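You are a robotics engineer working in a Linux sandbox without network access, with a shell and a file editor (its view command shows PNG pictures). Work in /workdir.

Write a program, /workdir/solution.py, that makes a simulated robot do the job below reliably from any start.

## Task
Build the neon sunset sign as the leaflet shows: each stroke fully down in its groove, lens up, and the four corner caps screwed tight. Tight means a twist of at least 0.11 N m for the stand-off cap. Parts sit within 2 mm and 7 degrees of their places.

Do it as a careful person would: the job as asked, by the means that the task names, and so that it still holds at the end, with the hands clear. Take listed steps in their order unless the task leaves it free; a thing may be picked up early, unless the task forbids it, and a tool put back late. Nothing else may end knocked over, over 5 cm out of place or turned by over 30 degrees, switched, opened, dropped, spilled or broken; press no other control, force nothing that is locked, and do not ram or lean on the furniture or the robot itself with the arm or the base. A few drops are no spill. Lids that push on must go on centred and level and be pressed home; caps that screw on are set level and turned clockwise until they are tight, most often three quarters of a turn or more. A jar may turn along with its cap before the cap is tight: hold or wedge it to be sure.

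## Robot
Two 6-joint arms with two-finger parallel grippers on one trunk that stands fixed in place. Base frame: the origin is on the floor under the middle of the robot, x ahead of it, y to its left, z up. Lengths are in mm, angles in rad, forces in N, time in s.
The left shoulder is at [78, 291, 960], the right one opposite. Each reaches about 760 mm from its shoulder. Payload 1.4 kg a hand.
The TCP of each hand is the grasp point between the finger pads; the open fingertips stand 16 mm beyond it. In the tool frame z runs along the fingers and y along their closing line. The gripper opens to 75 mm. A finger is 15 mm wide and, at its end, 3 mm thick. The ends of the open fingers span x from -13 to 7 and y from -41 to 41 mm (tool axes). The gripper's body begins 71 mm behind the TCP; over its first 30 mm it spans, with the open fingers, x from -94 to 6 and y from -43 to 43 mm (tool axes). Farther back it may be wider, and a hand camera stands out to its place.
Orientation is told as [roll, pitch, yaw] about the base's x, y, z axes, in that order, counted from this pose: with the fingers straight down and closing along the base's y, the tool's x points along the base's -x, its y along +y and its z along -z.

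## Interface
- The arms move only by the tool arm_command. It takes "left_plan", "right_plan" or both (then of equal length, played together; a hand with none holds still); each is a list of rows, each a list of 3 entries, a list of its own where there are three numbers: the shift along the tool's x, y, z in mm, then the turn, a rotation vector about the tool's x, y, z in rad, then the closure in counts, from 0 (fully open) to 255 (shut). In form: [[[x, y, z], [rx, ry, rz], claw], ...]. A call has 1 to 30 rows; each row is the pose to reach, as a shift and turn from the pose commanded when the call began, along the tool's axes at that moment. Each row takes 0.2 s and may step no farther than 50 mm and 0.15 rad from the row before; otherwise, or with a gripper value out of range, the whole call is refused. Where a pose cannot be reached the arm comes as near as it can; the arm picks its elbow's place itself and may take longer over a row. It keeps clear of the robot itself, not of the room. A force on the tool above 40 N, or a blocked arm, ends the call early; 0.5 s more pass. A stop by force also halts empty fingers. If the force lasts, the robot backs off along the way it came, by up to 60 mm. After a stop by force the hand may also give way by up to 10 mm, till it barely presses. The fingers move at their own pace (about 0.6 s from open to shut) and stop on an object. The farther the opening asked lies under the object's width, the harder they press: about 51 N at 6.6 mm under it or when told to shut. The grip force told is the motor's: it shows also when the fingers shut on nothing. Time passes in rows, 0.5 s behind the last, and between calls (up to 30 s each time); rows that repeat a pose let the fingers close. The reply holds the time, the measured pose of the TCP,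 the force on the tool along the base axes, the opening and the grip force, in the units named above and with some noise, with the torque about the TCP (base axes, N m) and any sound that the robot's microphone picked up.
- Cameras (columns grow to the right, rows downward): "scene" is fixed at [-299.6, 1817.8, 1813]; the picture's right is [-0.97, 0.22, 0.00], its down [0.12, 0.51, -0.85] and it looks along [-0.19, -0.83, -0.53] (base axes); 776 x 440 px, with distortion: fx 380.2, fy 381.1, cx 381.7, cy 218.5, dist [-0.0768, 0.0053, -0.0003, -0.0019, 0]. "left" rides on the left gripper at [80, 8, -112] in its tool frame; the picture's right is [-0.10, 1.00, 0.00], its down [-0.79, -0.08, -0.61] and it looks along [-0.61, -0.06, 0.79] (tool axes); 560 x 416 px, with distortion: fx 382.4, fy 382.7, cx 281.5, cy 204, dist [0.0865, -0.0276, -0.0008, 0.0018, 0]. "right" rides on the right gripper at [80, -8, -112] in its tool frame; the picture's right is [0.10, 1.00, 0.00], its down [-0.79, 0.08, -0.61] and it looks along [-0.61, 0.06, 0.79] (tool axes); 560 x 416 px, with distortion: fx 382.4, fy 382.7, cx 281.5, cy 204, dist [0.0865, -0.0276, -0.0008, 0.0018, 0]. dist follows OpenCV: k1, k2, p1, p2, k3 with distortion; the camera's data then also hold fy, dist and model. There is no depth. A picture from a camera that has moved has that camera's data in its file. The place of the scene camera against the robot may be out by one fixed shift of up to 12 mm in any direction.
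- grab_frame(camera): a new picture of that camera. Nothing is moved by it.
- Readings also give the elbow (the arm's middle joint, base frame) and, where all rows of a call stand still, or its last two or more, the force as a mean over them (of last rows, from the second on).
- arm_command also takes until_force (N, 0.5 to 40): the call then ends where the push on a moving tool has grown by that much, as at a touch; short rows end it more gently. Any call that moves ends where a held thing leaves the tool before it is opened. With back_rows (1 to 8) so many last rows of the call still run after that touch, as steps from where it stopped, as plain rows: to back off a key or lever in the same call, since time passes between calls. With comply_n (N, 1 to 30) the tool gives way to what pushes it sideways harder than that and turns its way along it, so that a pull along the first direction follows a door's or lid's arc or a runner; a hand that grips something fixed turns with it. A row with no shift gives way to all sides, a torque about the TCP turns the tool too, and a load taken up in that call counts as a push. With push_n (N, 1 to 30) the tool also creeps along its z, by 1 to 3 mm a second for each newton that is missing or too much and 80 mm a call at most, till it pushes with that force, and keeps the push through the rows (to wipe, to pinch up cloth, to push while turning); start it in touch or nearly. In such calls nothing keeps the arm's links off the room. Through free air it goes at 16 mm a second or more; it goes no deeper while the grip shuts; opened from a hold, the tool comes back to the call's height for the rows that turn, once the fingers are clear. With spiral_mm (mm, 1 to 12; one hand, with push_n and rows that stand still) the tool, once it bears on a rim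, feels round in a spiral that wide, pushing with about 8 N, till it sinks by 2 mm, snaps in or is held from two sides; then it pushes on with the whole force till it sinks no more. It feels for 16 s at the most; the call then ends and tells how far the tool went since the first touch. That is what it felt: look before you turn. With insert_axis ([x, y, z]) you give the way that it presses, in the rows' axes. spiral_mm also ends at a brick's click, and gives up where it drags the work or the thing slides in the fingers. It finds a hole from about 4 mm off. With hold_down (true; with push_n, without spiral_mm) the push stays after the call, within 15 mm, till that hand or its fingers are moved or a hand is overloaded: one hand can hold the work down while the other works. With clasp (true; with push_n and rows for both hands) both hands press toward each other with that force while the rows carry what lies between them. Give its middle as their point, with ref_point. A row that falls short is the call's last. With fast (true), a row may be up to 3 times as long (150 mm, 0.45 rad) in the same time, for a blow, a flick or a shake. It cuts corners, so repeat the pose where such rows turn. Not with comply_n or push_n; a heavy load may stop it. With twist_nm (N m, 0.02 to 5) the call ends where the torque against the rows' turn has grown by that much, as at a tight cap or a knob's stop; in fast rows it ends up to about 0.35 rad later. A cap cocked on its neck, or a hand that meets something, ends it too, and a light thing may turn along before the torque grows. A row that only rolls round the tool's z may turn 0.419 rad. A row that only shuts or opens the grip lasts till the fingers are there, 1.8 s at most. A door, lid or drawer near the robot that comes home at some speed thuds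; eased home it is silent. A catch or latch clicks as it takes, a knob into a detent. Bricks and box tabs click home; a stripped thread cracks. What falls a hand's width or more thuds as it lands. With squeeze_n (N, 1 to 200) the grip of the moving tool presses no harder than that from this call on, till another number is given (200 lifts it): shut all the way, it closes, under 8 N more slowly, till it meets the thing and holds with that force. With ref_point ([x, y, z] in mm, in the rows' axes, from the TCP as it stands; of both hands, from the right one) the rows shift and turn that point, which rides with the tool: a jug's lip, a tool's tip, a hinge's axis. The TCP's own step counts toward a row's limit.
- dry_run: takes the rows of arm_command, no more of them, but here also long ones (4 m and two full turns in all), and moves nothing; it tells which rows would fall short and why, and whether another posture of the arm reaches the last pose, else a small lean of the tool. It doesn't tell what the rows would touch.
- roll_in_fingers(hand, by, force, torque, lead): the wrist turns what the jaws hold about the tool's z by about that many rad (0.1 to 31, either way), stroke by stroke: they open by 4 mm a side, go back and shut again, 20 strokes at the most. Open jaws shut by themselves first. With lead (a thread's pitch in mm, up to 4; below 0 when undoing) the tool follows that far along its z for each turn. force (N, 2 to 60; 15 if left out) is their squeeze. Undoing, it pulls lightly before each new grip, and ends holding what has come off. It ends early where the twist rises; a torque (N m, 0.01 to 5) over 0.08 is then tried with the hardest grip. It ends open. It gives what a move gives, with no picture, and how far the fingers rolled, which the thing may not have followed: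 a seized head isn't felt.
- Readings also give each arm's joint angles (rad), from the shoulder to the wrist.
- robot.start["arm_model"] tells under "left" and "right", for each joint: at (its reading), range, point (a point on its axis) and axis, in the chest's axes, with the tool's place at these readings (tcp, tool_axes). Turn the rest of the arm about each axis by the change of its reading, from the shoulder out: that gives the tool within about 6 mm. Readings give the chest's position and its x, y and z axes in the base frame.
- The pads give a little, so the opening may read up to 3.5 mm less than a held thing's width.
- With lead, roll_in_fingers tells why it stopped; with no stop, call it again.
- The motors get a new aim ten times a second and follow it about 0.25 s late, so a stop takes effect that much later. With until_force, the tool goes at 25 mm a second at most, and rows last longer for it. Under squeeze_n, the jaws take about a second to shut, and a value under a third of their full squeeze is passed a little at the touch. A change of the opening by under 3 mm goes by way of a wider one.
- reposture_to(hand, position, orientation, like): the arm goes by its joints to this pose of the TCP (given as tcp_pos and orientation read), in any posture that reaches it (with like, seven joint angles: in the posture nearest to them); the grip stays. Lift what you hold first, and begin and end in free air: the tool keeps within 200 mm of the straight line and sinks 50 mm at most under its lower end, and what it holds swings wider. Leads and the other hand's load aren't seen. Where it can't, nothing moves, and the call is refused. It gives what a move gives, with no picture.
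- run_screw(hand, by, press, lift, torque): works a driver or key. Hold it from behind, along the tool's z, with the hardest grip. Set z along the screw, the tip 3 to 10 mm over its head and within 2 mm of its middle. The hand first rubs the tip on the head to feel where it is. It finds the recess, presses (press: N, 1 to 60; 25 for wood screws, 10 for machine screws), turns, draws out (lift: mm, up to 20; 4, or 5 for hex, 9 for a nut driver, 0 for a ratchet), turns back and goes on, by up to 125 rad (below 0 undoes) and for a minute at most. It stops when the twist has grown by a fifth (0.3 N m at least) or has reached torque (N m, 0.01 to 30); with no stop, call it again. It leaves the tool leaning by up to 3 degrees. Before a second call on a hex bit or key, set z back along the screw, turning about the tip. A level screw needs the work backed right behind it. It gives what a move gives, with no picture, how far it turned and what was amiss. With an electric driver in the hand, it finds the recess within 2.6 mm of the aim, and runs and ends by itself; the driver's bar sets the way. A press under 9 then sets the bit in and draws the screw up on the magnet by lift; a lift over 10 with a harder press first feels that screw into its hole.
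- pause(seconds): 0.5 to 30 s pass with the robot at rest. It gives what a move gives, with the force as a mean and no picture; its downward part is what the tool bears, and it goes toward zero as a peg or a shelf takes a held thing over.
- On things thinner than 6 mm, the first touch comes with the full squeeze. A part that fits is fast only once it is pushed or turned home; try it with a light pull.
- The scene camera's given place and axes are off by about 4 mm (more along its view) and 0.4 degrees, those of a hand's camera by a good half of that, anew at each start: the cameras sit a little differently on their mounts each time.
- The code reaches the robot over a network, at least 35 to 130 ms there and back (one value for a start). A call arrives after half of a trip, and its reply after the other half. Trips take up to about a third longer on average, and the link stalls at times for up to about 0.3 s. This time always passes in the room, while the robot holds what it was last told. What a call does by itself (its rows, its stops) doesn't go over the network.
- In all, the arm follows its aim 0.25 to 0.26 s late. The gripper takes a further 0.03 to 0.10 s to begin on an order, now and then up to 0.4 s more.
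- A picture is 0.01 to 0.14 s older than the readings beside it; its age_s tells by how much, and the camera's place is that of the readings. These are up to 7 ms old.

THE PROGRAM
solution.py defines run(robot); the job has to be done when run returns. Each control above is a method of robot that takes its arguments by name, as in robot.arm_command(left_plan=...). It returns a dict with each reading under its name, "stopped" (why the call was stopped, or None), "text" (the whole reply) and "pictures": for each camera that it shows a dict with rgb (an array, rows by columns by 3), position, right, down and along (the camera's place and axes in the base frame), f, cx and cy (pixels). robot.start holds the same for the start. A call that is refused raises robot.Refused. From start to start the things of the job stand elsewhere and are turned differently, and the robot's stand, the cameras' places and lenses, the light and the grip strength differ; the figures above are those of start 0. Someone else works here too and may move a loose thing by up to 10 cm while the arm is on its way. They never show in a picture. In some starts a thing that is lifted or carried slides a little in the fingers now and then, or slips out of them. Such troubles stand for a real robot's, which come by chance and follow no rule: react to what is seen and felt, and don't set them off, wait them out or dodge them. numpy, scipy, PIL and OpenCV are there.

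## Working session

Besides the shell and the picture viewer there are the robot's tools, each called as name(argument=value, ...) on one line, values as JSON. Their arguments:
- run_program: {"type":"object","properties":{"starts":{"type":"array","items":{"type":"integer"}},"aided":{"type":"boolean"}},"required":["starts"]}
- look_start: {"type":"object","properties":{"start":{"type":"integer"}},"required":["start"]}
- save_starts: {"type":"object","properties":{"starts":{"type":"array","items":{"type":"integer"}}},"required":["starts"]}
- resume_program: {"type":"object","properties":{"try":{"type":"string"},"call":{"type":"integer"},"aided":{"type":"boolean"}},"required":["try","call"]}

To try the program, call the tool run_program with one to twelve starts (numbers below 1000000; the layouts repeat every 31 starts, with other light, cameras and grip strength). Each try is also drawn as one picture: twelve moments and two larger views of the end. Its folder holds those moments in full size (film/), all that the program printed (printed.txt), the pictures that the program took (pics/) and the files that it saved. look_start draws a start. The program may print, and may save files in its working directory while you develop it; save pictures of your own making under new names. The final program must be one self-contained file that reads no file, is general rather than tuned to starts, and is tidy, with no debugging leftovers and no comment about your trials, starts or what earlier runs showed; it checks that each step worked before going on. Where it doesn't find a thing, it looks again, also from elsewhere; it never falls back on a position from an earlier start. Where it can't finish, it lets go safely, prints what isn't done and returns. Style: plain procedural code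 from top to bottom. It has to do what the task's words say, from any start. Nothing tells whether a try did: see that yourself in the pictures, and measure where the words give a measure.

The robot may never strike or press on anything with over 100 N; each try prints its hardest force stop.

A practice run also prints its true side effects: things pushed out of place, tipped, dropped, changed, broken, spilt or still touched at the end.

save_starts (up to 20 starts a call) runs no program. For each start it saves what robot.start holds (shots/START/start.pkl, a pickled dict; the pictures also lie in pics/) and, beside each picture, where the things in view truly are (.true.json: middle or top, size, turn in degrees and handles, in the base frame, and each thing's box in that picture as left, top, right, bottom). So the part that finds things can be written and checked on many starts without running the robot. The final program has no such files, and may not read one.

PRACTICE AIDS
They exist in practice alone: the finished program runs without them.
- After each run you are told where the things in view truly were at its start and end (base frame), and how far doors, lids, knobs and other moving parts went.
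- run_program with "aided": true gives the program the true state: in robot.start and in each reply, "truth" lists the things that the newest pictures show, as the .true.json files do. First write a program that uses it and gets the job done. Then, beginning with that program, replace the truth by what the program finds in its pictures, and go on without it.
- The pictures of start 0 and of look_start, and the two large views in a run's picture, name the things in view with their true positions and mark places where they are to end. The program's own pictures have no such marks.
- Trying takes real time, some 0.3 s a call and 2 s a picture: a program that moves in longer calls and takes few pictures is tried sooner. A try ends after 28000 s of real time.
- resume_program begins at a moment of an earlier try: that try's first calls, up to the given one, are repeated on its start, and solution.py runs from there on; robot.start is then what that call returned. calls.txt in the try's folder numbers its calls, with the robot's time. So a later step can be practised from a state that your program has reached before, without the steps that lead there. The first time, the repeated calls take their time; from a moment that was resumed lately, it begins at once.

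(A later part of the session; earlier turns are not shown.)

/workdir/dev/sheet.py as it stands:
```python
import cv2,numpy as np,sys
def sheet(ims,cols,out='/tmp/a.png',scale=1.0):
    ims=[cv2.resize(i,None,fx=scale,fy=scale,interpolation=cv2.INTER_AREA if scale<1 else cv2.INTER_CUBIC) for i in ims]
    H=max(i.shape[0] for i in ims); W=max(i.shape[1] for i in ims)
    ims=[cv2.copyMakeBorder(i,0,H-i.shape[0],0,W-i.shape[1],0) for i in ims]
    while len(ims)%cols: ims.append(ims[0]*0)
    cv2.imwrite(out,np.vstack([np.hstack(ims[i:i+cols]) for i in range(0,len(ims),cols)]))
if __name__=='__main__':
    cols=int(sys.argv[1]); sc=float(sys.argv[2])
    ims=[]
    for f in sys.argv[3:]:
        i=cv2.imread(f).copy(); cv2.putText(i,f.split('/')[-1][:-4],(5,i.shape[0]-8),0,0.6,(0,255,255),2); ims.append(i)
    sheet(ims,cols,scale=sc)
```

run_program(starts=[100,101,102,103,104,105,106,107,108,109,110,111], aided=false)

```text
start 100: the program ran to its end; ended at 1891 s after 1056 calls; force stops 0; side effects: none; picture: runs/039_start100/film.png
truly, at the start (base frame, mm): grooved backboard middle [480.0, -60.0, 760.0], turned -90.0 degrees; neon sun middle [529.0, 299.0, 748.0], turned 60.0 degrees; neon ray middle [395.0, 384.0, 748.0], turned -79.0 degrees; neon ray middle [622.0, 218.0, 748.0], turned -153.0 degrees; neon ray middle [285.0, -90.0, 748.0], turned -23.0 degrees; neon ray middle [370.0, -468.0, 748.0], turned -12.0 degrees; neon ray middle [374.0, -379.0, 748.0], turned 5.0 degrees; neon hull middle [733.0, -421.0, 748.0], turned 19.0 degrees; neon mainsail middle [692.0, 307.0, 748.0], turned -27.0 degrees; neon jib middle [462.0, -289.0, 748.0], turned -1.0 degrees; long neon wave middle [410.0, 187.0, 748.0], turned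 11.0 degrees; long neon wave middle [345.0, -318.0, 748.0], turned 119.0 degrees; long neon wave middle [461.0, 369.0, 748.0], turned 92.0 degrees; short neon wave middle [292.0, -427.0, 748.0], turned -36.0 degrees; short neon wave middle [462.0, 253.0, 748.0], turned -87.0 degrees; neon gull middle [703.0, -333.0, 748.0], turned 1.0 degrees
truly, at the end (base frame, mm): grooved backboard middle [407.0, -49.0, 760.0], turned -87.0 degrees; neon sun middle [404.0, 17.0, 774.0], turned -88.0 degrees; neon ray middle [403.0, 86.0, 774.0], turned 75.0 degrees; neon ray middle [441.0, 61.0, 774.0], turned 38.0 degrees; neon ray middle [456.0, 20.0, 774.0], turned 2.0 degrees; neon ray middle [444.0, -24.0, 774.0], turned -33.0 degrees; neon hull middle [386.0, -142.0, 774.0], turned -88.0 degrees; neon mainsail middle [455.0, -167.0, 774.0], turned -88.0 degrees; neon jib middle [447.0, -106.0, 774.0], turned -87.0 degrees; long neon wave middle [343.0, -51.0, 774.0], turned -88.0 degrees; long neon wave middle [347.0, -151.0, 774.0], turned 92.0 degrees; long neon wave middle [339.0, 49.0, 774.0], turned 93.0 degrees; short neon wave middle [311.0, -102.0, 774.0], turned 93.0 degrees; short neon wave middle [307.0, -3.0, 774.0], turned -88.0 degrees; neon gull middle [492.0, -53.0, 774.0], turned -97.0 degrees; neon gull middle [489.0, 67.0, 774.0], turned -79.0 degrees
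Stroke 1, the sun, is in.
Stroke 2, the ray, is in.
Stroke 3, the ray, is in.
Stroke 4, the ray, is in.
Stroke 5, the ray, is in.
Stroke 6, the ray, is in.
Stroke 7, the hull, is in.
Stroke 8, the mainsail, is in.
Stroke 9, the jib, is in.
Stroke 10, the long wave, is in.
Stroke 11, the long wave, is in.
Stroke 12, the long wave, is in.
Stroke 13, the short wave, is in.
Stroke 14, the short wave, is in.
Stroke 15, the gull, is in.
Stroke 16, the gull, is in.
Cap 4 is tight after 4.1 turns.
Cap 3 is tight after 4.0 turns.
Cap 2 is tight after 4.1 turns.
Cap 1 is tight after 4.0 turns.
The sign is built.

start 101: the program ran to its end; ended at 2314 s after 1354 calls; force stops 0; side effects: none; picture: runs/039_start101/film.png
truly, at the start (base frame, mm): grooved backboard middle [530.0, -160.0, 760.0], turned -90.0 degrees; neon sun middle [465.0, 201.0, 748.0], turned -20.0 degrees; neon ray middle [685.0, 144.0, 748.0], turned 1.0 degrees; neon ray middle [407.0, 48.0, 748.0], turned -37.0 degrees; neon ray middle [555.0, -537.0, 748.0], turned 157.0 degrees; neon ray middle [457.0, -548.0, 748.0], turned 175.0 degrees; neon hull middle [735.0, -501.0, 748.0], turned 100.0 degrees; neon mainsail middle [638.0, 80.0, 748.0], turned -175.0 degrees; neon jib middle [644.0, -489.0, 748.0], turned -92.0 degrees; long neon wave middle [449.0, 281.0, 748.0], turned -164.0 degrees; long neon wave middle [356.0, -503.0, 748.0], turned -103.0 degrees; long neon wave middle [682.0, 292.0, 748.0], turned -4.0 degrees; short neon wave middle [510.0, -407.0, 748.0], turned 13.0 degrees; short neon wave middle [355.0, 250.0, 748.0], turned 123.0 degrees; neon gull middle [343.0, -578.0, 748.0], turned 7.0 degrees; neon gull middle [413.0, 102.0, 748.0], turned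 29.0 degrees
truly, at the end (base frame, mm): grooved backboard middle [435.0, -48.0, 760.0], turned -91.0 degrees; neon sun middle [437.0, 18.0, 774.0], turned -91.0 degrees; neon ray middle [440.0, 87.0, 774.0], turned -109.0 degrees; neon ray middle [489.0, 18.0, 774.0], turned 179.0 degrees; neon ray middle [476.0, 60.0, 774.0], turned -145.0 degrees; neon ray middle [474.0, -25.0, 774.0], turned 144.0 degrees; neon hull middle [409.0, -140.0, 774.0], turned -91.0 degrees; neon mainsail middle [477.0, -169.0, 774.0], turned -91.0 degrees; long neon wave middle [373.0, 53.0, 774.0], turned 89.0 degrees; long neon wave middle [372.0, -47.0, 774.0], turned 89.0 degrees; long neon wave middle [370.0, -146.0, 774.0], turned -90.0 degrees; short neon wave middle [338.0, 4.0, 774.0], turned 90.0 degrees; short neon wave middle [337.0, -96.0, 774.0], turned 89.0 degrees; neon gull middle [521.0, -57.0, 774.0], turned -100.0 degrees; neon gull middle [525.0, 62.0, 774.0], turned -83.0 degrees; stand-off cap middle [541.0, 104.0, 778.0], turned 159.0 degrees
Stroke 1, the sun, is in.
Stroke 2, the ray, is in.
Stroke 3, the ray, is in.
Stroke 4, the ray, is in.
Stroke 5, the ray, is in.
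Stroke 6, the ray, is in.
Stroke 7, the hull, is in.
Stroke 8, the mainsail, is in.
Stroke 9, the jib, is in.
Stroke 10, the long wave, is in.
Stroke 11, the long wave, is in.
Stroke 12, the long wave, is in.
Stroke 13, the short wave, is in.
Stroke 14, the short wave, is in.
Stroke 15, the gull, is in.
Stroke 16, the gull, is in.
Cap 4 is tight after 4.1 turns.
Cap 3 is tight after 4.0 turns.
Cap 2 is tight after 4.1 turns.
Cap 1 is tight after 4.1 turns.
The sign is built.

start 102: the program ran to its end; ended at 1924 s after 1086 calls; force stops 0; side effects: none; picture: runs/039_start102/film.png
truly, at the start (base frame, mm): grooved backboard middle [473.0, 42.0, 760.0], turned -83.0 degrees; neon sun middle [425.0, 482.0, 748.0], turned 171.0 degrees; neon ray middle [450.0, 316.0, 748.0], turned 142.0 degrees; neon ray middle [561.0, 252.0, 748.0], turned -6.0 degrees; neon ray middle [415.0, -242.0, 748.0], turned 138.0 degrees; neon hull middle [499.0, -289.0, 748.0], turned 54.0 degrees; neon mainsail middle [513.0, 341.0, 748.0], turned 4.0 degrees; neon jib middle [361.0, -307.0, 748.0], turned -82.0 degrees; long neon wave middle [302.0, 311.0, 748.0], turned -127.0 degrees; long neon wave middle [633.0, -262.0, 748.0], turned -163.0 degrees; long neon wave middle [621.0, 395.0, 748.0], turned 99.0 degrees; short neon wave middle [282.0, -199.0, 748.0], turned 127.0 degrees; neon gull middle [383.0, -381.0, 748.0], turned -150.0 degrees; neon gull middle [293.0, 381.0, 748.0], turned 0.0 degrees; stand-off cap middle [396.0, 264.0, 747.0], turned -118.0 degrees; stand-off cap middle [295.0, 56.0, 747.0], turned 72.0 degrees
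truly, at the end (base frame, mm): grooved backboard middle [424.0, 47.0, 760.0], turned -99.0 degrees; neon ray middle [486.0, 104.0, 774.0], turned -9.0 degrees; neon ray middle [466.0, 64.0, 774.0], turned 134.0 degrees; neon hull middle [384.0, -40.0, 774.0], turned -99.0 degrees; neon mainsail middle [446.0, -79.0, 774.0], turned -99.0 degrees; neon jib middle [451.0, -17.0, 774.0], turned -99.0 degrees; long neon wave middle [377.0, 156.0, 774.0], turned 80.0 degrees; neon gull middle [507.0, 25.0, 774.0], turned -110.0 degrees; neon gull middle [528.0, 143.0, 774.0], turned -91.0 degrees; stand-off cap middle [500.0, -121.0, 778.0], turned 161.0 degrees; folded teal t-shirt middle [422.0, 697.0, 771.0], turned -89.0 degrees; folded teal t-shirt middle [414.0, 689.0, 750.0], turned -91.0 degrees
The cap is not seen where it was.
The sun would not go in; taking it afresh.
Stroke 1, the sun, is in.
Stroke 2, the ray, is in.
Stroke 3, the ray, is in.
Stroke 4, the ray, is in.
Stroke 5, the ray, is in.
Stroke 6, the ray, is in.
Stroke 7, the hull, is in.
Stroke 8, the mainsail, is in.
Stroke 9, the jib, is in.
The long wave is not down in its groove.
Stroke 10, the long wave, is in.
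Stroke 11, the long wave, is in.
Stroke 12, the long wave, is in.
Stroke 13, the short wave, is in.
Stroke 14, the short wave, is in.
Stroke 15, the gull, is in.
Stroke 16, the gull, is in.
Cap 3 is tight after 4.0 turns.
Cap 4 is tight after 4.0 turns.
Cap 1 is tight after 4.0 turns.
Cap 2 is tight after 4.1 turns.
The sign is built.

start 103: the program ran to its end; ended at 1959 s after 1058 calls; force stops 0; side effects: none; picture: runs/039_start103/film.png
truly, at the start (base frame, mm): grooved backboard middle [492.0, -20.0, 760.0], turned -85.0 degrees; neon sun middle [436.0, 254.0, 748.0], turned -87.0 degrees; neon ray middle [419.0, 329.0, 748.0], turned 18.0 degrees; neon ray middle [422.0, -381.0, 748.0], turned -155.0 degrees; neon ray middle [372.0, -233.0, 748.0], turned 83.0 degrees; neon ray middle [617.0, -236.0, 748.0], turned 176.0 degrees; neon hull middle [595.0, -387.0, 748.0], turned 128.0 degrees; neon mainsail middle [590.0, 235.0, 748.0], turned 5.0 degrees; neon jib middle [543.0, -266.0, 748.0], turned 76.0 degrees; long neon wave middle [303.0, 428.0, 748.0], turned -5.0 degrees; long neon wave middle [393.0, -432.0, 748.0], turned 21.0 degrees; long neon wave middle [666.0, 369.0, 748.0], turned 3.0 degrees; short neon wave middle [327.0, -286.0, 748.0], turned -116.0 degrees; short neon wave middle [364.0, 203.0, 748.0], turned -159.0 degrees; neon gull middle [428.0, -251.0, 748.0], turned -105.0 degrees; neon gull middle [458.0, 404.0, 748.0], turned -153.0 degrees
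truly, at the end (base frame, mm): grooved backboard middle [404.0, -6.0, 760.0], turned -89.0 degrees; neon sun middle [402.0, 59.0, 774.0], turned -90.0 degrees; neon ray middle [403.0, 129.0, 774.0], turned -107.0 degrees; neon ray middle [440.0, 103.0, 774.0], turned 37.0 degrees; neon ray middle [455.0, 61.0, 774.0], turned -179.0 degrees; neon ray middle [442.0, 18.0, 774.0], turned 145.0 degrees; neon hull middle [380.0, -99.0, 774.0], turned -89.0 degrees; neon jib middle [442.0, -64.0, 774.0], turned -89.0 degrees; long neon wave middle [340.0, -7.0, 774.0], turned -89.0 degrees; long neon wave middle [338.0, 93.0, 774.0], turned 91.0 degrees; long neon wave middle [342.0, -107.0, 774.0], turned -89.0 degrees; short neon wave middle [307.0, -58.0, 774.0], turned -89.0 degrees; short neon wave middle [305.0, 42.0, 774.0], turned 91.0 degrees; neon gull middle [489.0, -13.0, 774.0], turned -99.0 degrees; neon gull middle [489.0, 107.0, 774.0], turned -81.0 degrees; stand-off cap middle [504.0, 149.0, 778.0], turned -135.0 degrees
Stroke 1, the sun, is in.
Stroke 2, the ray, is in.
Stroke 3, the ray, is in.
Stroke 4, the ray, is in.
Stroke 5, the ray, is in.
Stroke 6, the ray, is in.
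Stroke 7, the hull, is in.
Stroke 8, the mainsail, is in.
Stroke 9, the jib, is in.
Stroke 10, the long wave, is in.
Stroke 11, the long wave, is in.
Stroke 12, the long wave, is in.
Stroke 13, the short wave, is in.
Stroke 14, the short wave, is in.
Stroke 15, the gull, is in.
Stroke 16, the gull, is in.
Cap 4 is tight after 4.1 turns.
Cap 3 is tight after 4.1 turns.
Cap 2 is tight after 4.0 turns.
Cap 1 is tight after 4.0 turns.
The sign is built.

start 104: the program ran to its end; ended at 2361 s after 1280 calls; force stops 0; side effects: none; picture: runs/039_start104/film.png
truly, at the start (base frame, mm): grooved backboard middle [601.0, 8.0, 760.0], turned 87.0 degrees; neon sun middle [524.0, 511.0, 748.0], turned -170.0 degrees; neon ray middle [359.0, 365.0, 748.0], turned 146.0 degrees; neon ray middle [413.0, 164.0, 748.0], turned -174.0 degrees; neon ray middle [367.0, -38.0, 748.0], turned -49.0 degrees; neon ray middle [375.0, -281.0, 748.0], turned 12.0 degrees; neon hull middle [521.0, -291.0, 748.0], turned -24.0 degrees; neon mainsail middle [625.0, 364.0, 748.0], turned -177.0 degrees; neon jib middle [377.0, -208.0, 748.0], turned 8.0 degrees; long neon wave middle [357.0, 519.0, 748.0], turned 161.0 degrees; long neon wave middle [628.0, -230.0, 748.0], turned 86.0 degrees; long neon wave middle [432.0, 421.0, 748.0], turned 163.0 degrees; short neon wave middle [472.0, -211.0, 748.0], turned 2.0 degrees; short neon wave middle [567.0, 416.0, 748.0], turned 95.0 degrees; neon gull middle [371.0, -133.0, 748.0], turned 168.0 degrees; neon gull middle [426.0, 252.0, 748.0], turned -57.0 degrees
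truly, at the end (base frame, mm): grooved backboard middle [426.0, 35.0, 760.0], turned 84.0 degrees; neon sun middle [419.0, -31.0, 774.0], turned 85.0 degrees; neon hull middle [460.0, 125.0, 774.0], turned 85.0 degrees; neon mainsail middle [395.0, 159.0, 774.0], turned 84.0 degrees; long neon wave middle [489.0, 29.0, 774.0], turned -96.0 degrees; long neon wave middle [480.0, -71.0, 774.0], turned -96.0 degrees; long neon wave middle [499.0, 128.0, 774.0], turned 84.0 degrees; short neon wave middle [528.0, 75.0, 774.0], turned -95.0 degrees; short neon wave middle [518.0, -25.0, 774.0], turned 85.0 degrees; stand-off cap middle [543.0, 177.0, 778.0], turned 169.0 degrees
Stroke 1, the sun, is in.
Stroke 2, the ray, is in.
Stroke 3, the ray, is in.
Stroke 4, the ray, is in.
Stroke 5, the ray, is in.
Stroke 6, the ray, is in.
Stroke 7, the hull, is in.
Stroke 8, the mainsail, is in.
Stroke 9, the jib, is in.
The long wave has slipped out of the right hand.
Stroke 10, the long wave, is in.
Stroke 11, the long wave, is in.
Stroke 12, the long wave, is in.
Stroke 13, the short wave, is in.
Stroke 14, the short wave, is in.
Stroke 15, the gull, is in.
Stroke 16, the gull, is in.
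Cap 2 is tight after 4.1 turns.
Cap 1 is tight after 4.0 turns.
Cap 4 is tight after 4.1 turns.
Cap 3 is tight after 4.1 turns.
The sign is built.

start 105: the program ran to its end; ended at 2833 s after 1655 calls; force stops 0; side effects: none; picture: runs/039_start105/film.png
truly, at the start (base frame, mm): grooved backboard middle [590.0, -66.0, 760.0], turned -92.0 degrees; neon sun middle [471.0, 408.0, 748.0], turned -9.0 degrees; neon ray middle [395.0, 261.0, 748.0], turned 15.0 degrees; neon ray middle [485.0, -440.0, 748.0], turned 142.0 degrees; neon ray middle [616.0, -278.0, 748.0], turned -83.0 degrees; neon hull middle [545.0, -308.0, 748.0], turned 126.0 degrees; neon mainsail middle [773.0, 195.0, 748.0], turned 35.0 degrees; neon jib middle [419.0, -289.0, 748.0], turned 81.0 degrees; long neon wave middle [392.0, 130.0, 748.0], turned 111.0 degrees; long neon wave middle [514.0, -396.0, 748.0], turned 0.0 degrees; long neon wave middle [486.0, 271.0, 748.0], turned -6.0 degrees; short neon wave middle [416.0, -473.0, 748.0], turned -177.0 degrees; short neon wave middle [661.0, 337.0, 748.0], turned 144.0 degrees; neon gull middle [443.0, -377.0, 748.0], turned -100.0 degrees; neon gull middle [486.0, 196.0, 748.0], turned 41.0 degrees; stand-off cap middle [426.0, -114.0, 747.0], turned 49.0 degrees
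truly, at the end (base frame, mm): grooved backboard middle [479.0, 57.0, 760.0], turned -94.0 degrees; neon sun middle [483.0, 123.0, 774.0], turned -94.0 degrees; neon ray middle [535.0, 120.0, 774.0], turned 176.0 degrees; neon ray middle [519.0, 79.0, 774.0], turned -40.0 degrees; neon mainsail middle [513.0, -66.0, 774.0], turned -94.0 degrees; neon jib middle [512.0, -4.0, 774.0], turned -94.0 degrees; long neon wave middle [422.0, 161.0, 774.0], turned -94.0 degrees; neon gull middle [564.0, 44.0, 774.0], turned -104.0 degrees; neon gull middle [574.0, 163.0, 774.0], turned -86.0 degrees; stand-off cap middle [571.0, -102.0, 778.0], turned -37.0 degrees; stand-off cap middle [365.0, -88.0, 778.0], turned 31.0 degrees; folded teal t-shirt middle [572.0, 597.0, 771.0], turned -89.0 degrees; folded teal t-shirt middle [564.0, 589.0, 750.0], turned -91.0 degrees
The cap is not seen where it was.
Stroke 1, the sun, is in.
Stroke 2, the ray, is in.
Stroke 3, the ray, is in.
Stroke 4, the ray, is in.
Stroke 5, the ray, is in.
The ray is out of reach; raking it in.
The ray is out of reach; raking it in.
Stroke 6, the ray, is in.
Stroke 7, the hull, is in.
Stroke 8, the mainsail, is in.
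Stroke 9, the jib, is in.
Stroke 10, the long wave, is in.
Stroke 11, the long wave, is in.
Stroke 12, the long wave, is in.
Stroke 13, the short wave, is in.
Stroke 14, the short wave, is in.
Stroke 15, the gull, is in.
Stroke 16, the gull, is in.
Cap 3 is tight after 4.1 turns.
Cap 4 is tight after 4.0 turns.
Cap 1 is tight after 4.1 turns.
Cap 2 is tight after 4.1 turns.
The sign is built.

start 106: the program ran to its end; ended at 2044 s after 1128 calls; force stops 0; side effects: none; picture: runs/039_start106/film.png
truly, at the start (base frame, mm): grooved backboard middle [404.0, -128.0, 760.0], turned -86.0 degrees; neon sun middle [489.0, 142.0, 748.0], turned -172.0 degrees; neon ray middle [275.0, 204.0, 748.0], turned 14.0 degrees; neon ray middle [599.0, -259.0, 748.0], turned -73.0 degrees; neon hull middle [723.0, -414.0, 748.0], turned -160.0 degrees; neon mainsail middle [582.0, 229.0, 748.0], turned -95.0 degrees; neon jib middle [353.0, -357.0, 748.0], turned -3.0 degrees; long neon wave middle [297.0, 335.0, 748.0], turned 109.0 degrees; long neon wave middle [297.0, -485.0, 748.0], turned -69.0 degrees; long neon wave middle [476.0, 255.0, 748.0], turned -75.0 degrees; short neon wave middle [592.0, -484.0, 748.0], turned -26.0 degrees; short neon wave middle [290.0, 99.0, 748.0], turned -89.0 degrees; neon gull middle [613.0, -363.0, 748.0], turned 69.0 degrees; stand-off cap middle [390.0, 206.0, 747.0], turned 5.0 degrees; stand-off cap middle [614.0, -67.0, 747.0], turned 22.0 degrees; folded teal t-shirt middle [422.0, 547.0, 771.0], turned -89.0 degrees
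truly, at the end (base frame, mm): grooved backboard middle [405.0, -124.0, 760.0], turned -87.0 degrees; neon sun middle [401.0, -58.0, 774.0], turned -86.0 degrees; neon ray middle [442.0, -98.0, 774.0], turned -32.0 degrees; neon ray middle [437.0, -13.0, 774.0], turned 39.0 degrees; neon ray middle [453.0, -55.0, 774.0], turned 3.0 degrees; neon hull middle [386.0, -218.0, 774.0], turned -87.0 degrees; neon mainsail middle [455.0, -242.0, 774.0], turned -87.0 degrees; neon jib middle [446.0, -180.0, 774.0], turned -87.0 degrees; long neon wave middle [347.0, -228.0, 774.0], turned 93.0 degrees; long neon wave middle [341.0, -128.0, 774.0], turned 93.0 degrees; long neon wave middle [336.0, -28.0, 774.0], turned -87.0 degrees; short neon wave middle [310.0, -179.0, 774.0], turned -87.0 degrees; short neon wave middle [305.0, -80.0, 774.0], turned -87.0 degrees; neon gull middle [486.0, -7.0, 774.0], turned -77.0 degrees; neon gull middle [491.0, -127.0, 774.0], turned -98.0 degrees; stand-off cap middle [499.0, 35.0, 778.0], turned -119.0 degrees
Stroke 1, the sun, is in.
The ray is not seen where it was.
Setting a fallen ray upright.
Stroke 2, the ray, is in.
Stroke 3, the ray, is in.
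Stroke 4, the ray, is in.
Stroke 5, the ray, is in.
Stroke 6, the ray, is in.
Stroke 7, the hull, is in.
Stroke 8, the mainsail, is in.
Stroke 9, the jib, is in.
Stroke 10, the long wave, is in.
Stroke 11, the long wave, is in.
Stroke 12, the long wave, is in.
Stroke 13, the short wave, is in.
Stroke 14, the short wave, is in.
Stroke 15, the gull, is in.
Stroke 16, the gull, is in.
Cap 4 is tight after 4.0 turns.
Cap 3 is tight after 4.0 turns.
Cap 2 is tight after 4.1 turns.
Cap 1 is tight after 4.0 turns.
The sign is built.

start 107: the program ran to its end; ended at 1915 s after 1080 calls; force stops 0; side effects: none; picture: runs/039_start107/film.png
truly, at the start (base frame, mm): grooved backboard middle [369.0, 93.0, 760.0], turned -90.0 degrees; neon sun middle [404.0, 554.0, 748.0], turned -11.0 degrees; neon ray middle [372.0, 381.0, 748.0], turned -117.0 degrees; neon ray middle [421.0, -155.0, 748.0], turned 146.0 degrees; neon ray middle [311.0, -131.0, 748.0], turned 29.0 degrees; neon hull middle [471.0, -296.0, 748.0], turned -82.0 degrees; neon mainsail middle [671.0, 378.0, 748.0], turned -118.0 degrees; long neon wave middle [242.0, 408.0, 748.0], turned -12.0 degrees; long neon wave middle [538.0, 138.0, 748.0], turned -71.0 degrees; short neon wave middle [430.0, 375.0, 748.0], turned -172.0 degrees; neon gull middle [507.0, -151.0, 748.0], turned -121.0 degrees; neon gull middle [299.0, 349.0, 748.0], turned 4.0 degrees; stand-off cap middle [380.0, -197.0, 747.0], turned 172.0 degrees; leaflet middle [697.0, 22.0, 873.0], turned -92.0 degrees
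truly, at the end (base frame, mm): grooved backboard middle [405.0, 267.0, 760.0], turned -102.0 degrees; neon sun middle [419.0, 332.0, 774.0], turned -102.0 degrees; neon ray middle [407.0, 265.0, 774.0], turned 96.0 degrees; neon ray middle [447.0, 282.0, 774.0], turned 133.0 degrees; neon hull middle [361.0, 181.0, 774.0], turned -102.0 degrees; neon mainsail middle [421.0, 140.0, 774.0], turned -102.0 degrees; neon jib middle [429.0, 201.0, 774.0], turned -102.0 degrees; long neon wave middle [321.0, 183.0, 774.0], turned -102.0 degrees; long neon wave middle [342.0, 281.0, 774.0], turned 78.0 degrees; long neon wave middle [364.0, 379.0, 774.0], turned -102.0 degrees; short neon wave middle [299.0, 239.0, 774.0], turned -102.0 degrees; short neon wave middle [320.0, 336.0, 774.0], turned 77.0 degrees; neon gull middle [487.0, 241.0, 774.0], turned -112.0 degrees; neon gull middle [515.0, 357.0, 774.0], turned -94.0 degrees; stand-off cap middle [337.0, 438.0, 778.0], turned -174.0 degrees; stand-off cap middle [473.0, 96.0, 778.0], turned -153.0 degrees
Stroke 1, the sun, is in.
The ray is not seen where it was.
Setting a fallen ray upright.
Stroke 2, the ray, is in.
Stroke 3, the ray, is in.
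Stroke 4, the ray, is in.
Stroke 5, the ray, is in.
Stroke 6, the ray, is in.
Stroke 7, the hull, is in.
Stroke 8, the mainsail, is in.
Stroke 9, the jib, is in.
Stroke 10, the long wave, is in.
Stroke 11, the long wave, is in.
Stroke 12, the long wave, is in.
Stroke 13, the short wave, is in.
Stroke 14, the short wave, is in.
Stroke 15, the gull, is in.
The gull would not go in; taking it afresh.
Stroke 16, the gull, is in.
Cap 3 is tight after 4.1 turns.
Cap 4 is tight after 4.0 turns.
Cap 1 is tight after 4.0 turns.
Cap 2 is tight after 4.1 turns.
The sign is built.

start 108: the program ran to its end; ended at 2109 s after 1145 calls; force stops 0; side effects: none; picture: runs/039_start108/film.png
truly, at the start (base frame, mm): grooved backboard middle [530.0, -10.0, 760.0], turned -90.0 degrees; neon sun middle [399.0, 460.0, 748.0], turned -171.0 degrees; neon ray middle [612.0, 343.0, 748.0], turned -134.0 degrees; neon ray middle [566.0, 255.0, 748.0], turned -35.0 degrees; neon ray middle [435.0, -238.0, 748.0], turned 45.0 degrees; neon ray middle [432.0, -417.0, 748.0], turned 172.0 degrees; neon hull middle [528.0, -326.0, 748.0], turned 25.0 degrees; neon mainsail middle [709.0, 259.0, 748.0], turned -2.0 degrees; neon jib middle [609.0, -242.0, 748.0], turned -59.0 degrees; long neon wave middle [399.0, 298.0, 748.0], turned 136.0 degrees; long neon wave middle [437.0, -336.0, 748.0], turned -72.0 degrees; long neon wave middle [491.0, 286.0, 748.0], turned -141.0 degrees; short neon wave middle [604.0, -424.0, 748.0], turned 8.0 degrees; short neon wave middle [478.0, 204.0, 748.0], turned -31.0 degrees; neon gull middle [627.0, -348.0, 748.0], turned -104.0 degrees; neon gull middle [454.0, 382.0, 748.0], turned -101.0 degrees
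truly, at the end (base frame, mm): grooved backboard middle [419.0, 28.0, 760.0], turned -98.0 degrees; neon sun middle [428.0, 93.0, 774.0], turned -97.0 degrees; neon ray middle [471.0, 130.0, 774.0], turned -151.0 degrees; neon ray middle [480.0, 86.0, 774.0], turned -8.0 degrees; neon ray middle [460.0, 46.0, 774.0], turned -43.0 degrees; neon ray middle [421.0, 25.0, 774.0], turned -79.0 degrees; neon hull middle [382.0, -61.0, 774.0], turned -98.0 degrees; neon mainsail middle [445.0, -97.0, 774.0], turned -97.0 degrees; neon jib middle [448.0, -36.0, 774.0], turned -98.0 degrees; long neon wave middle [342.0, -63.0, 774.0], turned 82.0 degrees; long neon wave middle [369.0, 135.0, 774.0], turned 82.0 degrees; neon gull middle [503.0, 8.0, 774.0], turned -107.0 degrees; neon gull middle [521.0, 127.0, 774.0], turned -89.0 degrees; stand-off cap middle [501.0, -138.0, 778.0], turned -12.0 degrees; folded teal t-shirt middle [522.0, 647.0, 771.0], turned -89.0 degrees; folded teal t-shirt middle [514.0, 639.0, 750.0], turned -91.0 degrees
Stroke 1, the sun, is in.
Stroke 2, the ray, is in.
Stroke 3, the ray, is in.
Stroke 4, the ray, is in.
Stroke 5, the ray, is in.
Stroke 6, the ray, is in.
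Stroke 7, the hull, is in.
Stroke 8, the mainsail, is in.
Stroke 9, the jib, is in.
Stroke 10, the long wave, is in.
Stroke 11, the long wave, is in.
Stroke 12, the long wave, is in.
Stroke 13, the short wave, is in.
Stroke 14, the short wave, is in.
Stroke 15, the gull, is in.
Stroke 16, the gull, is in.
Cap 3 is tight after 4.0 turns.
Cap 4 is tight after 4.0 turns.
Cap 1 is tight after 4.0 turns.
Cap 2 is tight after 4.0 turns.
The sign is built.

start 109: the program ran to its end; ended at 2566 s after 1366 calls; force stops 0; side effects: none; picture: runs/039_start109/film.png
truly, at the start (base frame, mm): grooved backboard middle [530.0, -110.0, 760.0], turned -90.0 degrees; neon sun middle [607.0, 281.0, 748.0], turned 120.0 degrees; neon ray middle [348.0, 157.0, 748.0], turned 149.0 degrees; neon ray middle [384.0, -342.0, 748.0], turned 100.0 degrees; neon ray middle [674.0, -477.0, 748.0], turned 104.0 degrees; neon hull middle [681.0, -353.0, 748.0], turned 76.0 degrees; neon mainsail middle [698.0, 189.0, 748.0], turned 175.0 degrees; neon jib middle [593.0, -348.0, 748.0], turned 82.0 degrees; long neon wave middle [331.0, 273.0, 748.0], turned 97.0 degrees; long neon wave middle [515.0, -446.0, 748.0], turned 144.0 degrees; long neon wave middle [476.0, 226.0, 748.0], turned 109.0 degrees; short neon wave middle [334.0, -511.0, 748.0], turned 45.0 degrees; short neon wave middle [353.0, 12.0, 748.0], turned 92.0 degrees; neon gull middle [360.0, -115.0, 748.0], turned -4.0 degrees; neon gull middle [406.0, 220.0, 748.0], turned 58.0 degrees; stand-off cap middle [397.0, 157.0, 747.0], turned 75.0 degrees
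truly, at the end (base frame, mm): grooved backboard middle [437.0, 5.0, 760.0], turned -94.0 degrees; neon sun middle [440.0, 71.0, 774.0], turned -93.0 degrees; neon ray middle [476.0, 27.0, 774.0], turned 140.0 degrees; neon ray middle [493.0, 68.0, 774.0], turned 177.0 degrees; neon hull middle [406.0, -86.0, 774.0], turned -94.0 degrees; neon mainsail middle [472.0, -118.0, 774.0], turned -94.0 degrees; neon jib middle [470.0, -56.0, 774.0], turned -94.0 degrees; long neon wave middle [366.0, -91.0, 774.0], turned 86.0 degrees; neon gull middle [521.0, -8.0, 774.0], turned -103.0 degrees; neon gull middle [531.0, 111.0, 774.0], turned -86.0 degrees; stand-off cap middle [529.0, -154.0, 778.0], turned 62.0 degrees; stand-off cap middle [549.0, 151.0, 778.0], turned -8.0 degrees; folded teal t-shirt middle [522.0, 547.0, 771.0], turned -89.0 degrees; folded teal t-shirt middle [514.0, 539.0, 750.0], turned -91.0 degrees
The cap is not seen where it was.
The cap is not seen where it was.
The cap is not seen where it was.
The cap is not seen where it was.
The cap is not seen where it was.
The cap is not seen where it was.
The cap is not seen where it was.
The cap is not seen where it was.
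Stroke 1, the sun, is in.
Stroke 2, the ray, is in.
The ray would not go in; taking it afresh.
Stroke 3, the ray, is in.
Stroke 4, the ray, is in.
Stroke 5, the ray, is in.
The ray is out of reach; raking it in.
Stroke 6, the ray, is in.
Stroke 7, the hull, is in.
Stroke 8, the mainsail, is in.
Stroke 9, the jib, is in.
Stroke 10, the long wave, is in.
Stroke 11, the long wave, is in.
Stroke 12, the long wave, is in.
Stroke 13, the short wave, is in.
Stroke 14, the short wave, is in.
Stroke 15, the gull, is in.
Stroke 16, the gull, is in.
Cap 3 is tight after 4.0 turns.
Cap 4 is tight after 4.1 turns.
Cap 1 is tight after 4.0 turns.
Cap 2 is tight after 4.1 turns.
The sign is built.

start 110: the program ran to its end; ended at 2705 s after 1568 calls; force stops 0; side effects: none; picture: runs/039_start110/film.png
truly, at the start (base frame, mm): grooved backboard middle [524.0, -52.0, 760.0], turned 94.0 degrees; neon sun middle [755.0, 267.0, 748.0], turned 8.0 degrees; neon ray middle [401.0, 346.0, 748.0], turned -23.0 degrees; neon ray middle [302.0, 166.0, 748.0], turned 0.0 degrees; neon ray middle [427.0, -449.0, 748.0], turned -32.0 degrees; neon ray middle [277.0, -266.0, 748.0], turned 2.0 degrees; neon ray middle [767.0, -402.0, 748.0], turned 107.0 degrees; neon hull middle [691.0, -410.0, 748.0], turned -148.0 degrees; neon mainsail middle [511.0, 214.0, 748.0], turned 100.0 degrees; neon jib middle [540.0, -333.0, 748.0], turned -161.0 degrees; long neon wave middle [303.0, 296.0, 748.0], turned 100.0 degrees; long neon wave middle [393.0, -314.0, 748.0], turned 46.0 degrees; long neon wave middle [483.0, 345.0, 748.0], turned 178.0 degrees; short neon wave middle [339.0, -232.0, 748.0], turned -60.0 degrees; short neon wave middle [752.0,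 180.0, 748.0], turned -146.0 degrees; neon gull middle [317.0, -423.0, 748.0], turned 31.0 degrees
truly, at the end (base frame, mm): grooved backboard middle [383.0, -117.0, 760.0], turned 91.0 degrees; neon sun middle [385.0, -183.0, 774.0], turned 92.0 degrees; neon ray middle [333.0, -184.0, 774.0], turned 1.0 degrees; neon ray middle [346.0, -142.0, 774.0], turned -35.0 degrees; neon ray middle [385.0, -251.0, 774.0], turned 74.0 degrees; neon ray middle [347.0, -226.0, 774.0], turned 37.0 degrees; neon ray middle [381.0, -114.0, 774.0], turned 109.0 degrees; neon hull middle [406.0, -23.0, 774.0], turned 92.0 degrees; neon jib middle [344.0, -59.0, 774.0], turned 92.0 degrees; long neon wave middle [303.0, 236.0, 747.0], turned 80.0 degrees; long neon wave middle [450.0, -215.0, 774.0], turned 92.0 degrees; long neon wave middle [447.0, -115.0, 774.0], turned 91.0 degrees; short neon wave middle [448.0, -369.0, 748.0], turned -100.0 degrees; short neon wave middle [718.0, 211.0, 748.0], turned 176.0 degrees; neon gull middle [317.0, -423.0, 748.0], turned 31.0 degrees; neon gull middle [398.0, 222.0, 748.0], turned -163.0 degrees
The cap is not seen where it was.
Stroke 1, the sun, is in.
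Stroke 2, the ray, is in.
Stroke 3, the ray, is in.
Stroke 4, the ray, is in.
Stroke 5, the ray, is in.
The ray is out of reach; raking it in.
Setting a fallen ray upright.
Stroke 6, the ray, is in.
Stroke 7, the hull, is in.
Stroke 8, the mainsail, is in.
The short wave is out of reach; raking it in.
Stroke 9, the jib, is in.
Stroke 10, the long wave, is in.
The long wave has slipped out of the left hand.
Stroke 11, the long wave, is in.
The long wave is not seen where it was.
The long wave is not seen where it was.
The long wave is not seen where it was.
The long wave is not seen where it was.
The long wave is not seen where it was.
The long wave is not seen where it was.
The long wave is not seen where it was.
Not done: stroke 12 (long wave), stroke 13 (short wave), stroke 14 (short wave), stroke 15 (gull), stroke 16 (gull), cap 1, cap 2, cap 3, cap 4

start 111: the program ran to its end; ended at 1853 s after 1055 calls; force stops 0; side effects: none; picture: runs/039_start111/film.png
truly, at the start (base frame, mm): grooved backboard middle [424.0, -62.0, 760.0], turned -89.0 degrees; neon sun middle [411.0, 398.0, 748.0], turned -128.0 degrees; neon ray middle [323.0, 303.0, 748.0], turned -6.0 degrees; neon ray middle [315.0, 256.0, 748.0], turned 69.0 degrees; neon ray middle [423.0, -315.0, 748.0], turned -40.0 degrees; neon ray middle [267.0, -464.0, 748.0], turned -61.0 degrees; neon ray middle [427.0, -267.0, 748.0], turned 71.0 degrees; neon hull middle [498.0, -446.0, 748.0], turned -10.0 degrees; neon mainsail middle [555.0, 200.0, 748.0], turned -157.0 degrees; neon jib middle [351.0, -312.0, 748.0], turned 90.0 degrees; long neon wave middle [507.0, 312.0, 748.0], turned -130.0 degrees; long neon wave middle [273.0, -354.0, 748.0], turned 106.0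 degrees; long neon wave middle [437.0, 170.0, 748.0], turned -28.0 degrees; short neon wave middle [364.0, -448.0, 748.0], turned -67.0 degrees; short neon wave middle [246.0, 292.0, 748.0], turned 131.0 degrees; neon gull middle [599.0, -274.0, 748.0], turned 36.0 degrees
truly, at the end (base frame, mm): grooved backboard middle [427.0, -59.0, 760.0], turned -96.0 degrees; neon sun middle [434.0, 7.0, 774.0], turned -96.0 degrees; neon ray middle [429.0, -61.0, 774.0], turned 102.0 degrees; neon ray middle [486.0, 2.0, 774.0], turned -5.0 degrees; neon ray middle [468.0, -39.0, 774.0], turned -42.0 degrees; neon ray middle [476.0, 45.0, 774.0], turned 30.0 degrees; neon hull middle [393.0, -148.0, 774.0], turned -96.0 degrees; neon mainsail middle [457.0, -183.0, 774.0], turned -96.0 degrees; neon jib middle [458.0, -121.0, 774.0], turned -96.0 degrees; long neon wave middle [363.0, -52.0, 774.0], turned 84.0 degrees; long neon wave middle [353.0, -151.0, 774.0], turned -96.0 degrees; long neon wave middle [374.0, 47.0, 774.0], turned -96.0 degrees; short neon wave middle [335.0, 2.0, 774.0], turned 84.0 degrees; short neon wave middle [325.0, -98.0, 774.0], turned 84.0 degrees; neon gull middle [511.0, -76.0, 774.0], turned -106.0 degrees; neon gull middle [541.0, 36.0, 782.0], turned -111.0 degrees
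Stroke 1, the sun, is in.
Stroke 2, the ray, is in.
Stroke 3, the ray, is in.
Stroke 4, the ray, is in.
Stroke 5, the ray, is in.
Stroke 6, the ray, is in.
Stroke 7, the hull, is in.
Stroke 8, the mainsail, is in.
Stroke 9, the jib, is in.
Stroke 10, the long wave, is in.
Stroke 11, the long wave, is in.
Stroke 12, the long wave, is in.
Stroke 13, the short wave, is in.
Stroke 14, the short wave, is in.
Stroke 15, the gull, is in.
Stroke 16, the gull, is in.
Cap 4 is tight after 4.1 turns.
Cap 3 is tight after 4.0 turns.
Cap 2 is tight after 4.1 turns.
Cap 1 is tight after 4.0 turns.
The sign is built.
```

```bash
cd /workdir/dev; cat pv.py; cat endv.py | head -30; tail -5 ../runs/039_start111/calls.txt; ls ../runs/039_start111/pics | wc -l; ls ../runs/039_start111/pics | grep png | sort -n | tr '\n' ' ' | cut -c1-3000
```

```text
import glob,json,cv2,sys,numpy as np
from sheet import sheet
def files(run):
    d=glob.glob(f'/workdir/runs/{run}')[0]
    fs=[f for f in sorted(glob.glob(d+'/pics/*.png'),key=lambda f:int(f.split('/')[-1].split('_')[0])) if '/000_' not in f]
    g=[l.split() for l in open(d+'/calls.txt') if 'grab' in l]
    return [(int(c[0]),float(c[1]),f) for c,f in zip(g,fs)]
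if __name__=='__main__':
    F=[x for x in files(sys.argv[1]) if int(sys.argv[2])<=x[0]<=int(sys.argv[3])]
    ims=[]
    for c,t,f in F:
        j=json.load(open(f[:-4]+'.json')); print(c,t,f.split('/')[-1],np.round(j['position']),np.round(j['along'],2))
        im=cv2.imread(f); cv2.putText(im,'c%d %s'%(c,f.split('_')[-1][0]),(5,im.shape[0]-8),0,0.8,(0,255,255),2); ims.append(im)
    sheet(ims,4,scale=float(sys.argv[4]) if len(sys.argv)>4 else 0.65)
# for each run: the last overview pictures, rectified onto the board's plane side by side
import sys,glob,json,cv2,numpy as np
from pv import files
from sheet import sheet
ims=[]
for d in sorted(x for p in sys.argv[1].split() for x in glob.glob('/workdir/runs/'+p)):
    if 'The sign is built' not in open(d+'/printed.txt').read(): continue
    F=files(d.split('/')[-1])[-int(sys.argv[2]):]
    def score(f):
        im=cv2.imread(f).astype(int); hsv=cv2.cvtColor(im.astype(np.uint8),cv2.COLOR_BGR2HSV)
        m=((hsv[...,1]>140)&(hsv[...,2]>90)&((hsv[...,0]<14)|(hsv[...,0]>21))).astype(np.uint8)
        m=cv2.morphologyEx(m,cv2.MORPH_OPEN,np.ones((3,3),np.uint8)); return cv2.connectedComponents(m)[0]
    for c,t,f in [F[i] for i in map(int,sys.argv[3].split(','))]:
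        im=cv2.imread(f)[:300]; cv2.putText(im,d.split('start')[-1]+' c%d'%c,(5,22),0,0.7,(0,255,255),2); ims.append(im)
sheet(ims,int(sys.argv[4]),scale=float(sys.argv[5]))
1051 1844.7 s pause
1052 1844.7 s grab_frame
1053 1847.6 s arm_command
1054 1848.6 s pause
1055 1852.8 s arm_command
422
000_left.png 000_right.png 000_scene.png 005_left.png 007_left.png 009_left.png 012_left.png 014_left.png 016_left.png 019_left.png 021_left.png 023_left.png 026_left.png 030_left.png 032_left.png 035_left.png 038_left.png 041_left.png 044_left.png 046_left.png 050_right.png 052_right.png 055_right.png 057_right.png 059_right.png 062_right.png 064_right.png 066_right.png 069_right.png 071_right.png 075_right.png 077_right.png 080_right.png 082_right.png 085_right.png 087_right.png 090_right.png 095_right.png 099_left.png 101_left.png 105_left.png 107_left.png 119_left.png 122_left.png 124_left.png 126_left.png 130_left.png 132_left.png 144_left.png 148_right.png 150_right.png 154_right.png 156_right.png 169_right.png 174_right.png 176_right.png 179_right.png 182_right.png 194_right.png 199_right.png 201_right.png 204_right.png 206_right.png 219_right.png 222_left.png 224_left.png 227_left.png 230_left.png 244_left.png 251_right.png 254_right.png 258_right.png 262_right.png 273_right.png 278_left.png 281_left.png 285_left.png 289_left.png 299_right.png 302_right.png 306_right.png 312_right.png 322_right.png 324_right.png 327_right.png 330_right.png 333_right.png 344_right.png 347_left.png 349_left.png 352_left.png 354_left.png 365_left.png 367_left.png 369_left.png 373_left.png 375_left.png 387_left.png 390_right.png 392_right.png 396_right.png 399_right.png 409_right.png 411_right.png 414_right.png 417_right.png 420_right.png 430_right.png 434_left.png 436_left.png 441_left.png 443_left.png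 449_left.png 451_left.png 454_left.png 456_left.png 468_left.png 470_left.png 472_left.png 475_left.png 477_left.png 484_left.png 486_left.png 489_left.png 492_left.png 504_left.png 511_right.png 515_right.png 520_right.png 524_right.png 538_right.png 542_left.png 545_left.png 548_right.png 551_right.png 554_right.png 559_right.png 561_right.png 564_right.png 567_right.png 570_right.png 578_right.png 581_right.png 591_right.png 594_right.png 597_right.png 600_right.png 603_right.png 606_right.png 609_right.png 625_right.png 639_right.png 654_right.png 668_right.png 684_right.png 693_right.png 698_right.png 703_left.png 706_left.png 711_left.png 718_left.png 728_left.png 731_left.png 743_left.png 751_left.png 775_left.png 793_left.png 815_left.png 829_left.png 849_left.png 868_left.png 881_left.png 896_left.png 908_left.png 909_left.png 912_left.png 917_right.png 919_right.png 922_right.png 924_right.png 931_right.png 933_right.png 943_right.png 954_right.png 964_right.png 974_right.png 985_right.png 996_right.png 997_right.png 999_right.png 1002_left.png 1004_left.png 1007_left.png 1009_left.png 1016_left.png 1018_left.png 1029_left.png 1041_left.png 1052_left.png 1063_left.png 1074_left.png 1082_left.png 1087_left.png 1090_left.png 1093_right.png 1096_right.png 1099_right.png 1103_right.png 1107_left.png 1112_left.png 1118_left.png 
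```

View /workdir/runs/039_start111/film.png

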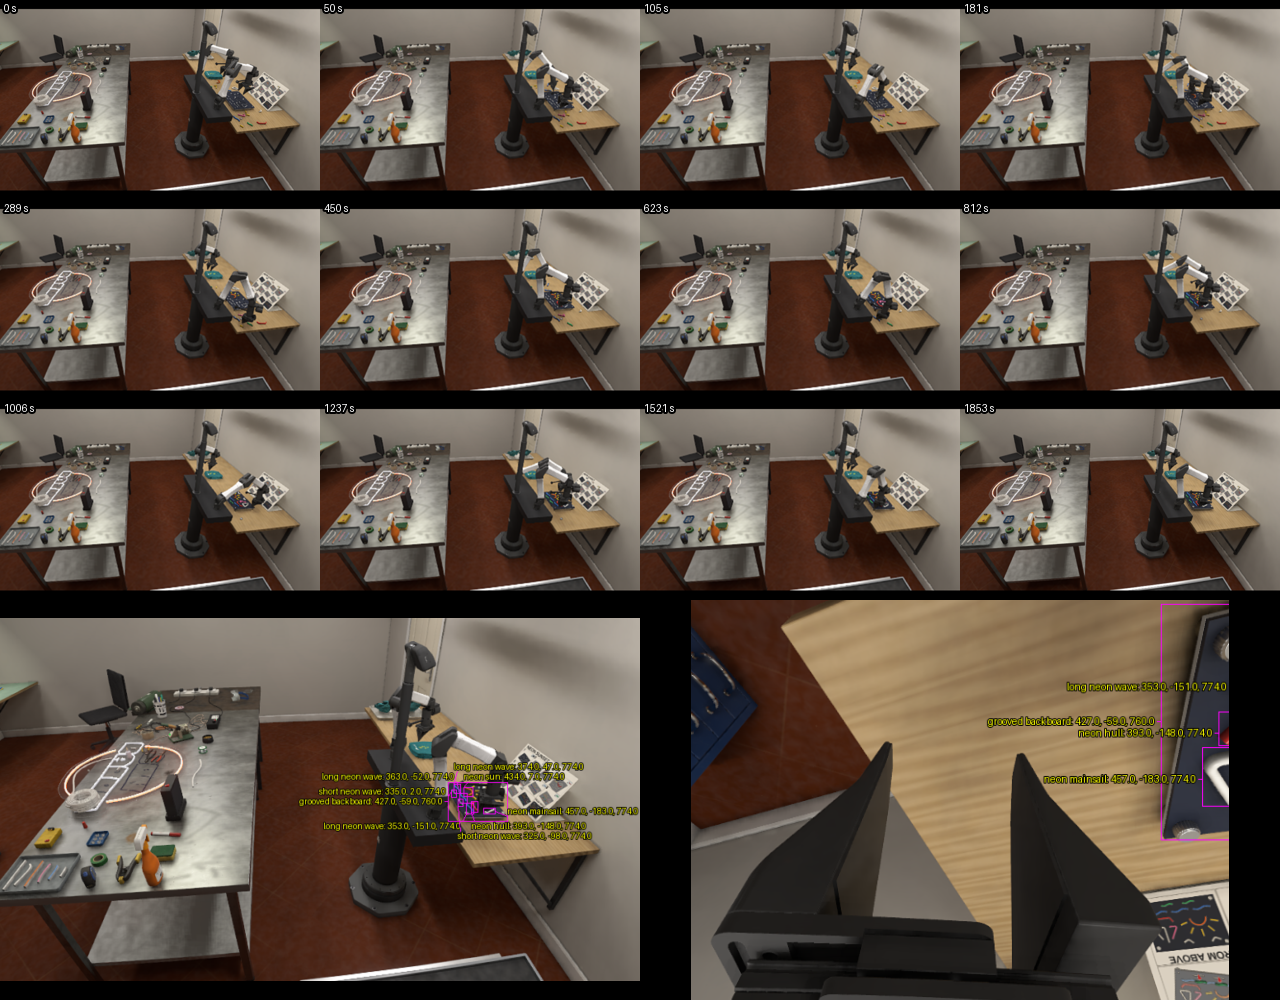

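```bash
cd /workdir/dev; python pv.py 039_start111 1015 1055 0.7; tail -16 ../runs/039_start111/calls.txt; sed -n '/^def park/,/^def /p' src/p5_plan.py
```

```text
1016 1781.8 1082_left.png [250.  75. 932.] [ 0.69  0.2  -0.7 ]
1021 1788.0 1087_left.png [372.  93. 945.] [ 0.61 -0.44 -0.66]
1024 1791.8 1090_left.png [305.  74. 960.] [ 0.43 -0.45 -0.78]
1027 1799.1 1093_right.png [ 273. -163.  964.] [ 0.52  0.3  -0.8 ]
1030 1802.8 1096_right.png [ 360. -167.  964.] [ 0.57  0.22 -0.79]
1033 1807.9 1099_right.png [ 391. -101.  966.] [ 0.54  0.29 -0.79]
1037 1814.6 1103_right.png [ 337. -108.  932.] [ 0.78 -0.08 -0.62]
1041 1825.0 1107_left.png [405.  40. 936.] [ 0.8  -0.02 -0.59]
1046 1834.6 1112_left.png [449. 132. 936.] [ 0.51 -0.62 -0.59]
1052 1844.7 1118_left.png [414. 101. 947.] [ 0.63 -0.41 -0.66]
1040 1825.0 s pause
1041 1825.0 s grab_frame
1042 1827.7 s arm_command
1043 1828.7 s pause
1044 1833.5 s arm_command
1045 1834.5 s pause
1046 1834.6 s grab_frame
1047 1837.1 s arm_command
1048 1838.1 s pause
1049 1839.5 s pause
1050 1843.6 s arm_command
1051 1844.7 s pause
1052 1844.7 s grab_frame
1053 1847.6 s arm_command
1054 1848.6 s pause
1055 1852.8 s arm_command
def park(hand):
    rest = mirrored_pose(hand, 232, 380, 930, 25, 5)
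    return norm((tool(hand) - rest)[:3, 3]) < 30 or travel(hand, rest)


def view_pose(hand, point, distance, roll=0, tilt=0, side=0, maps=None):
```

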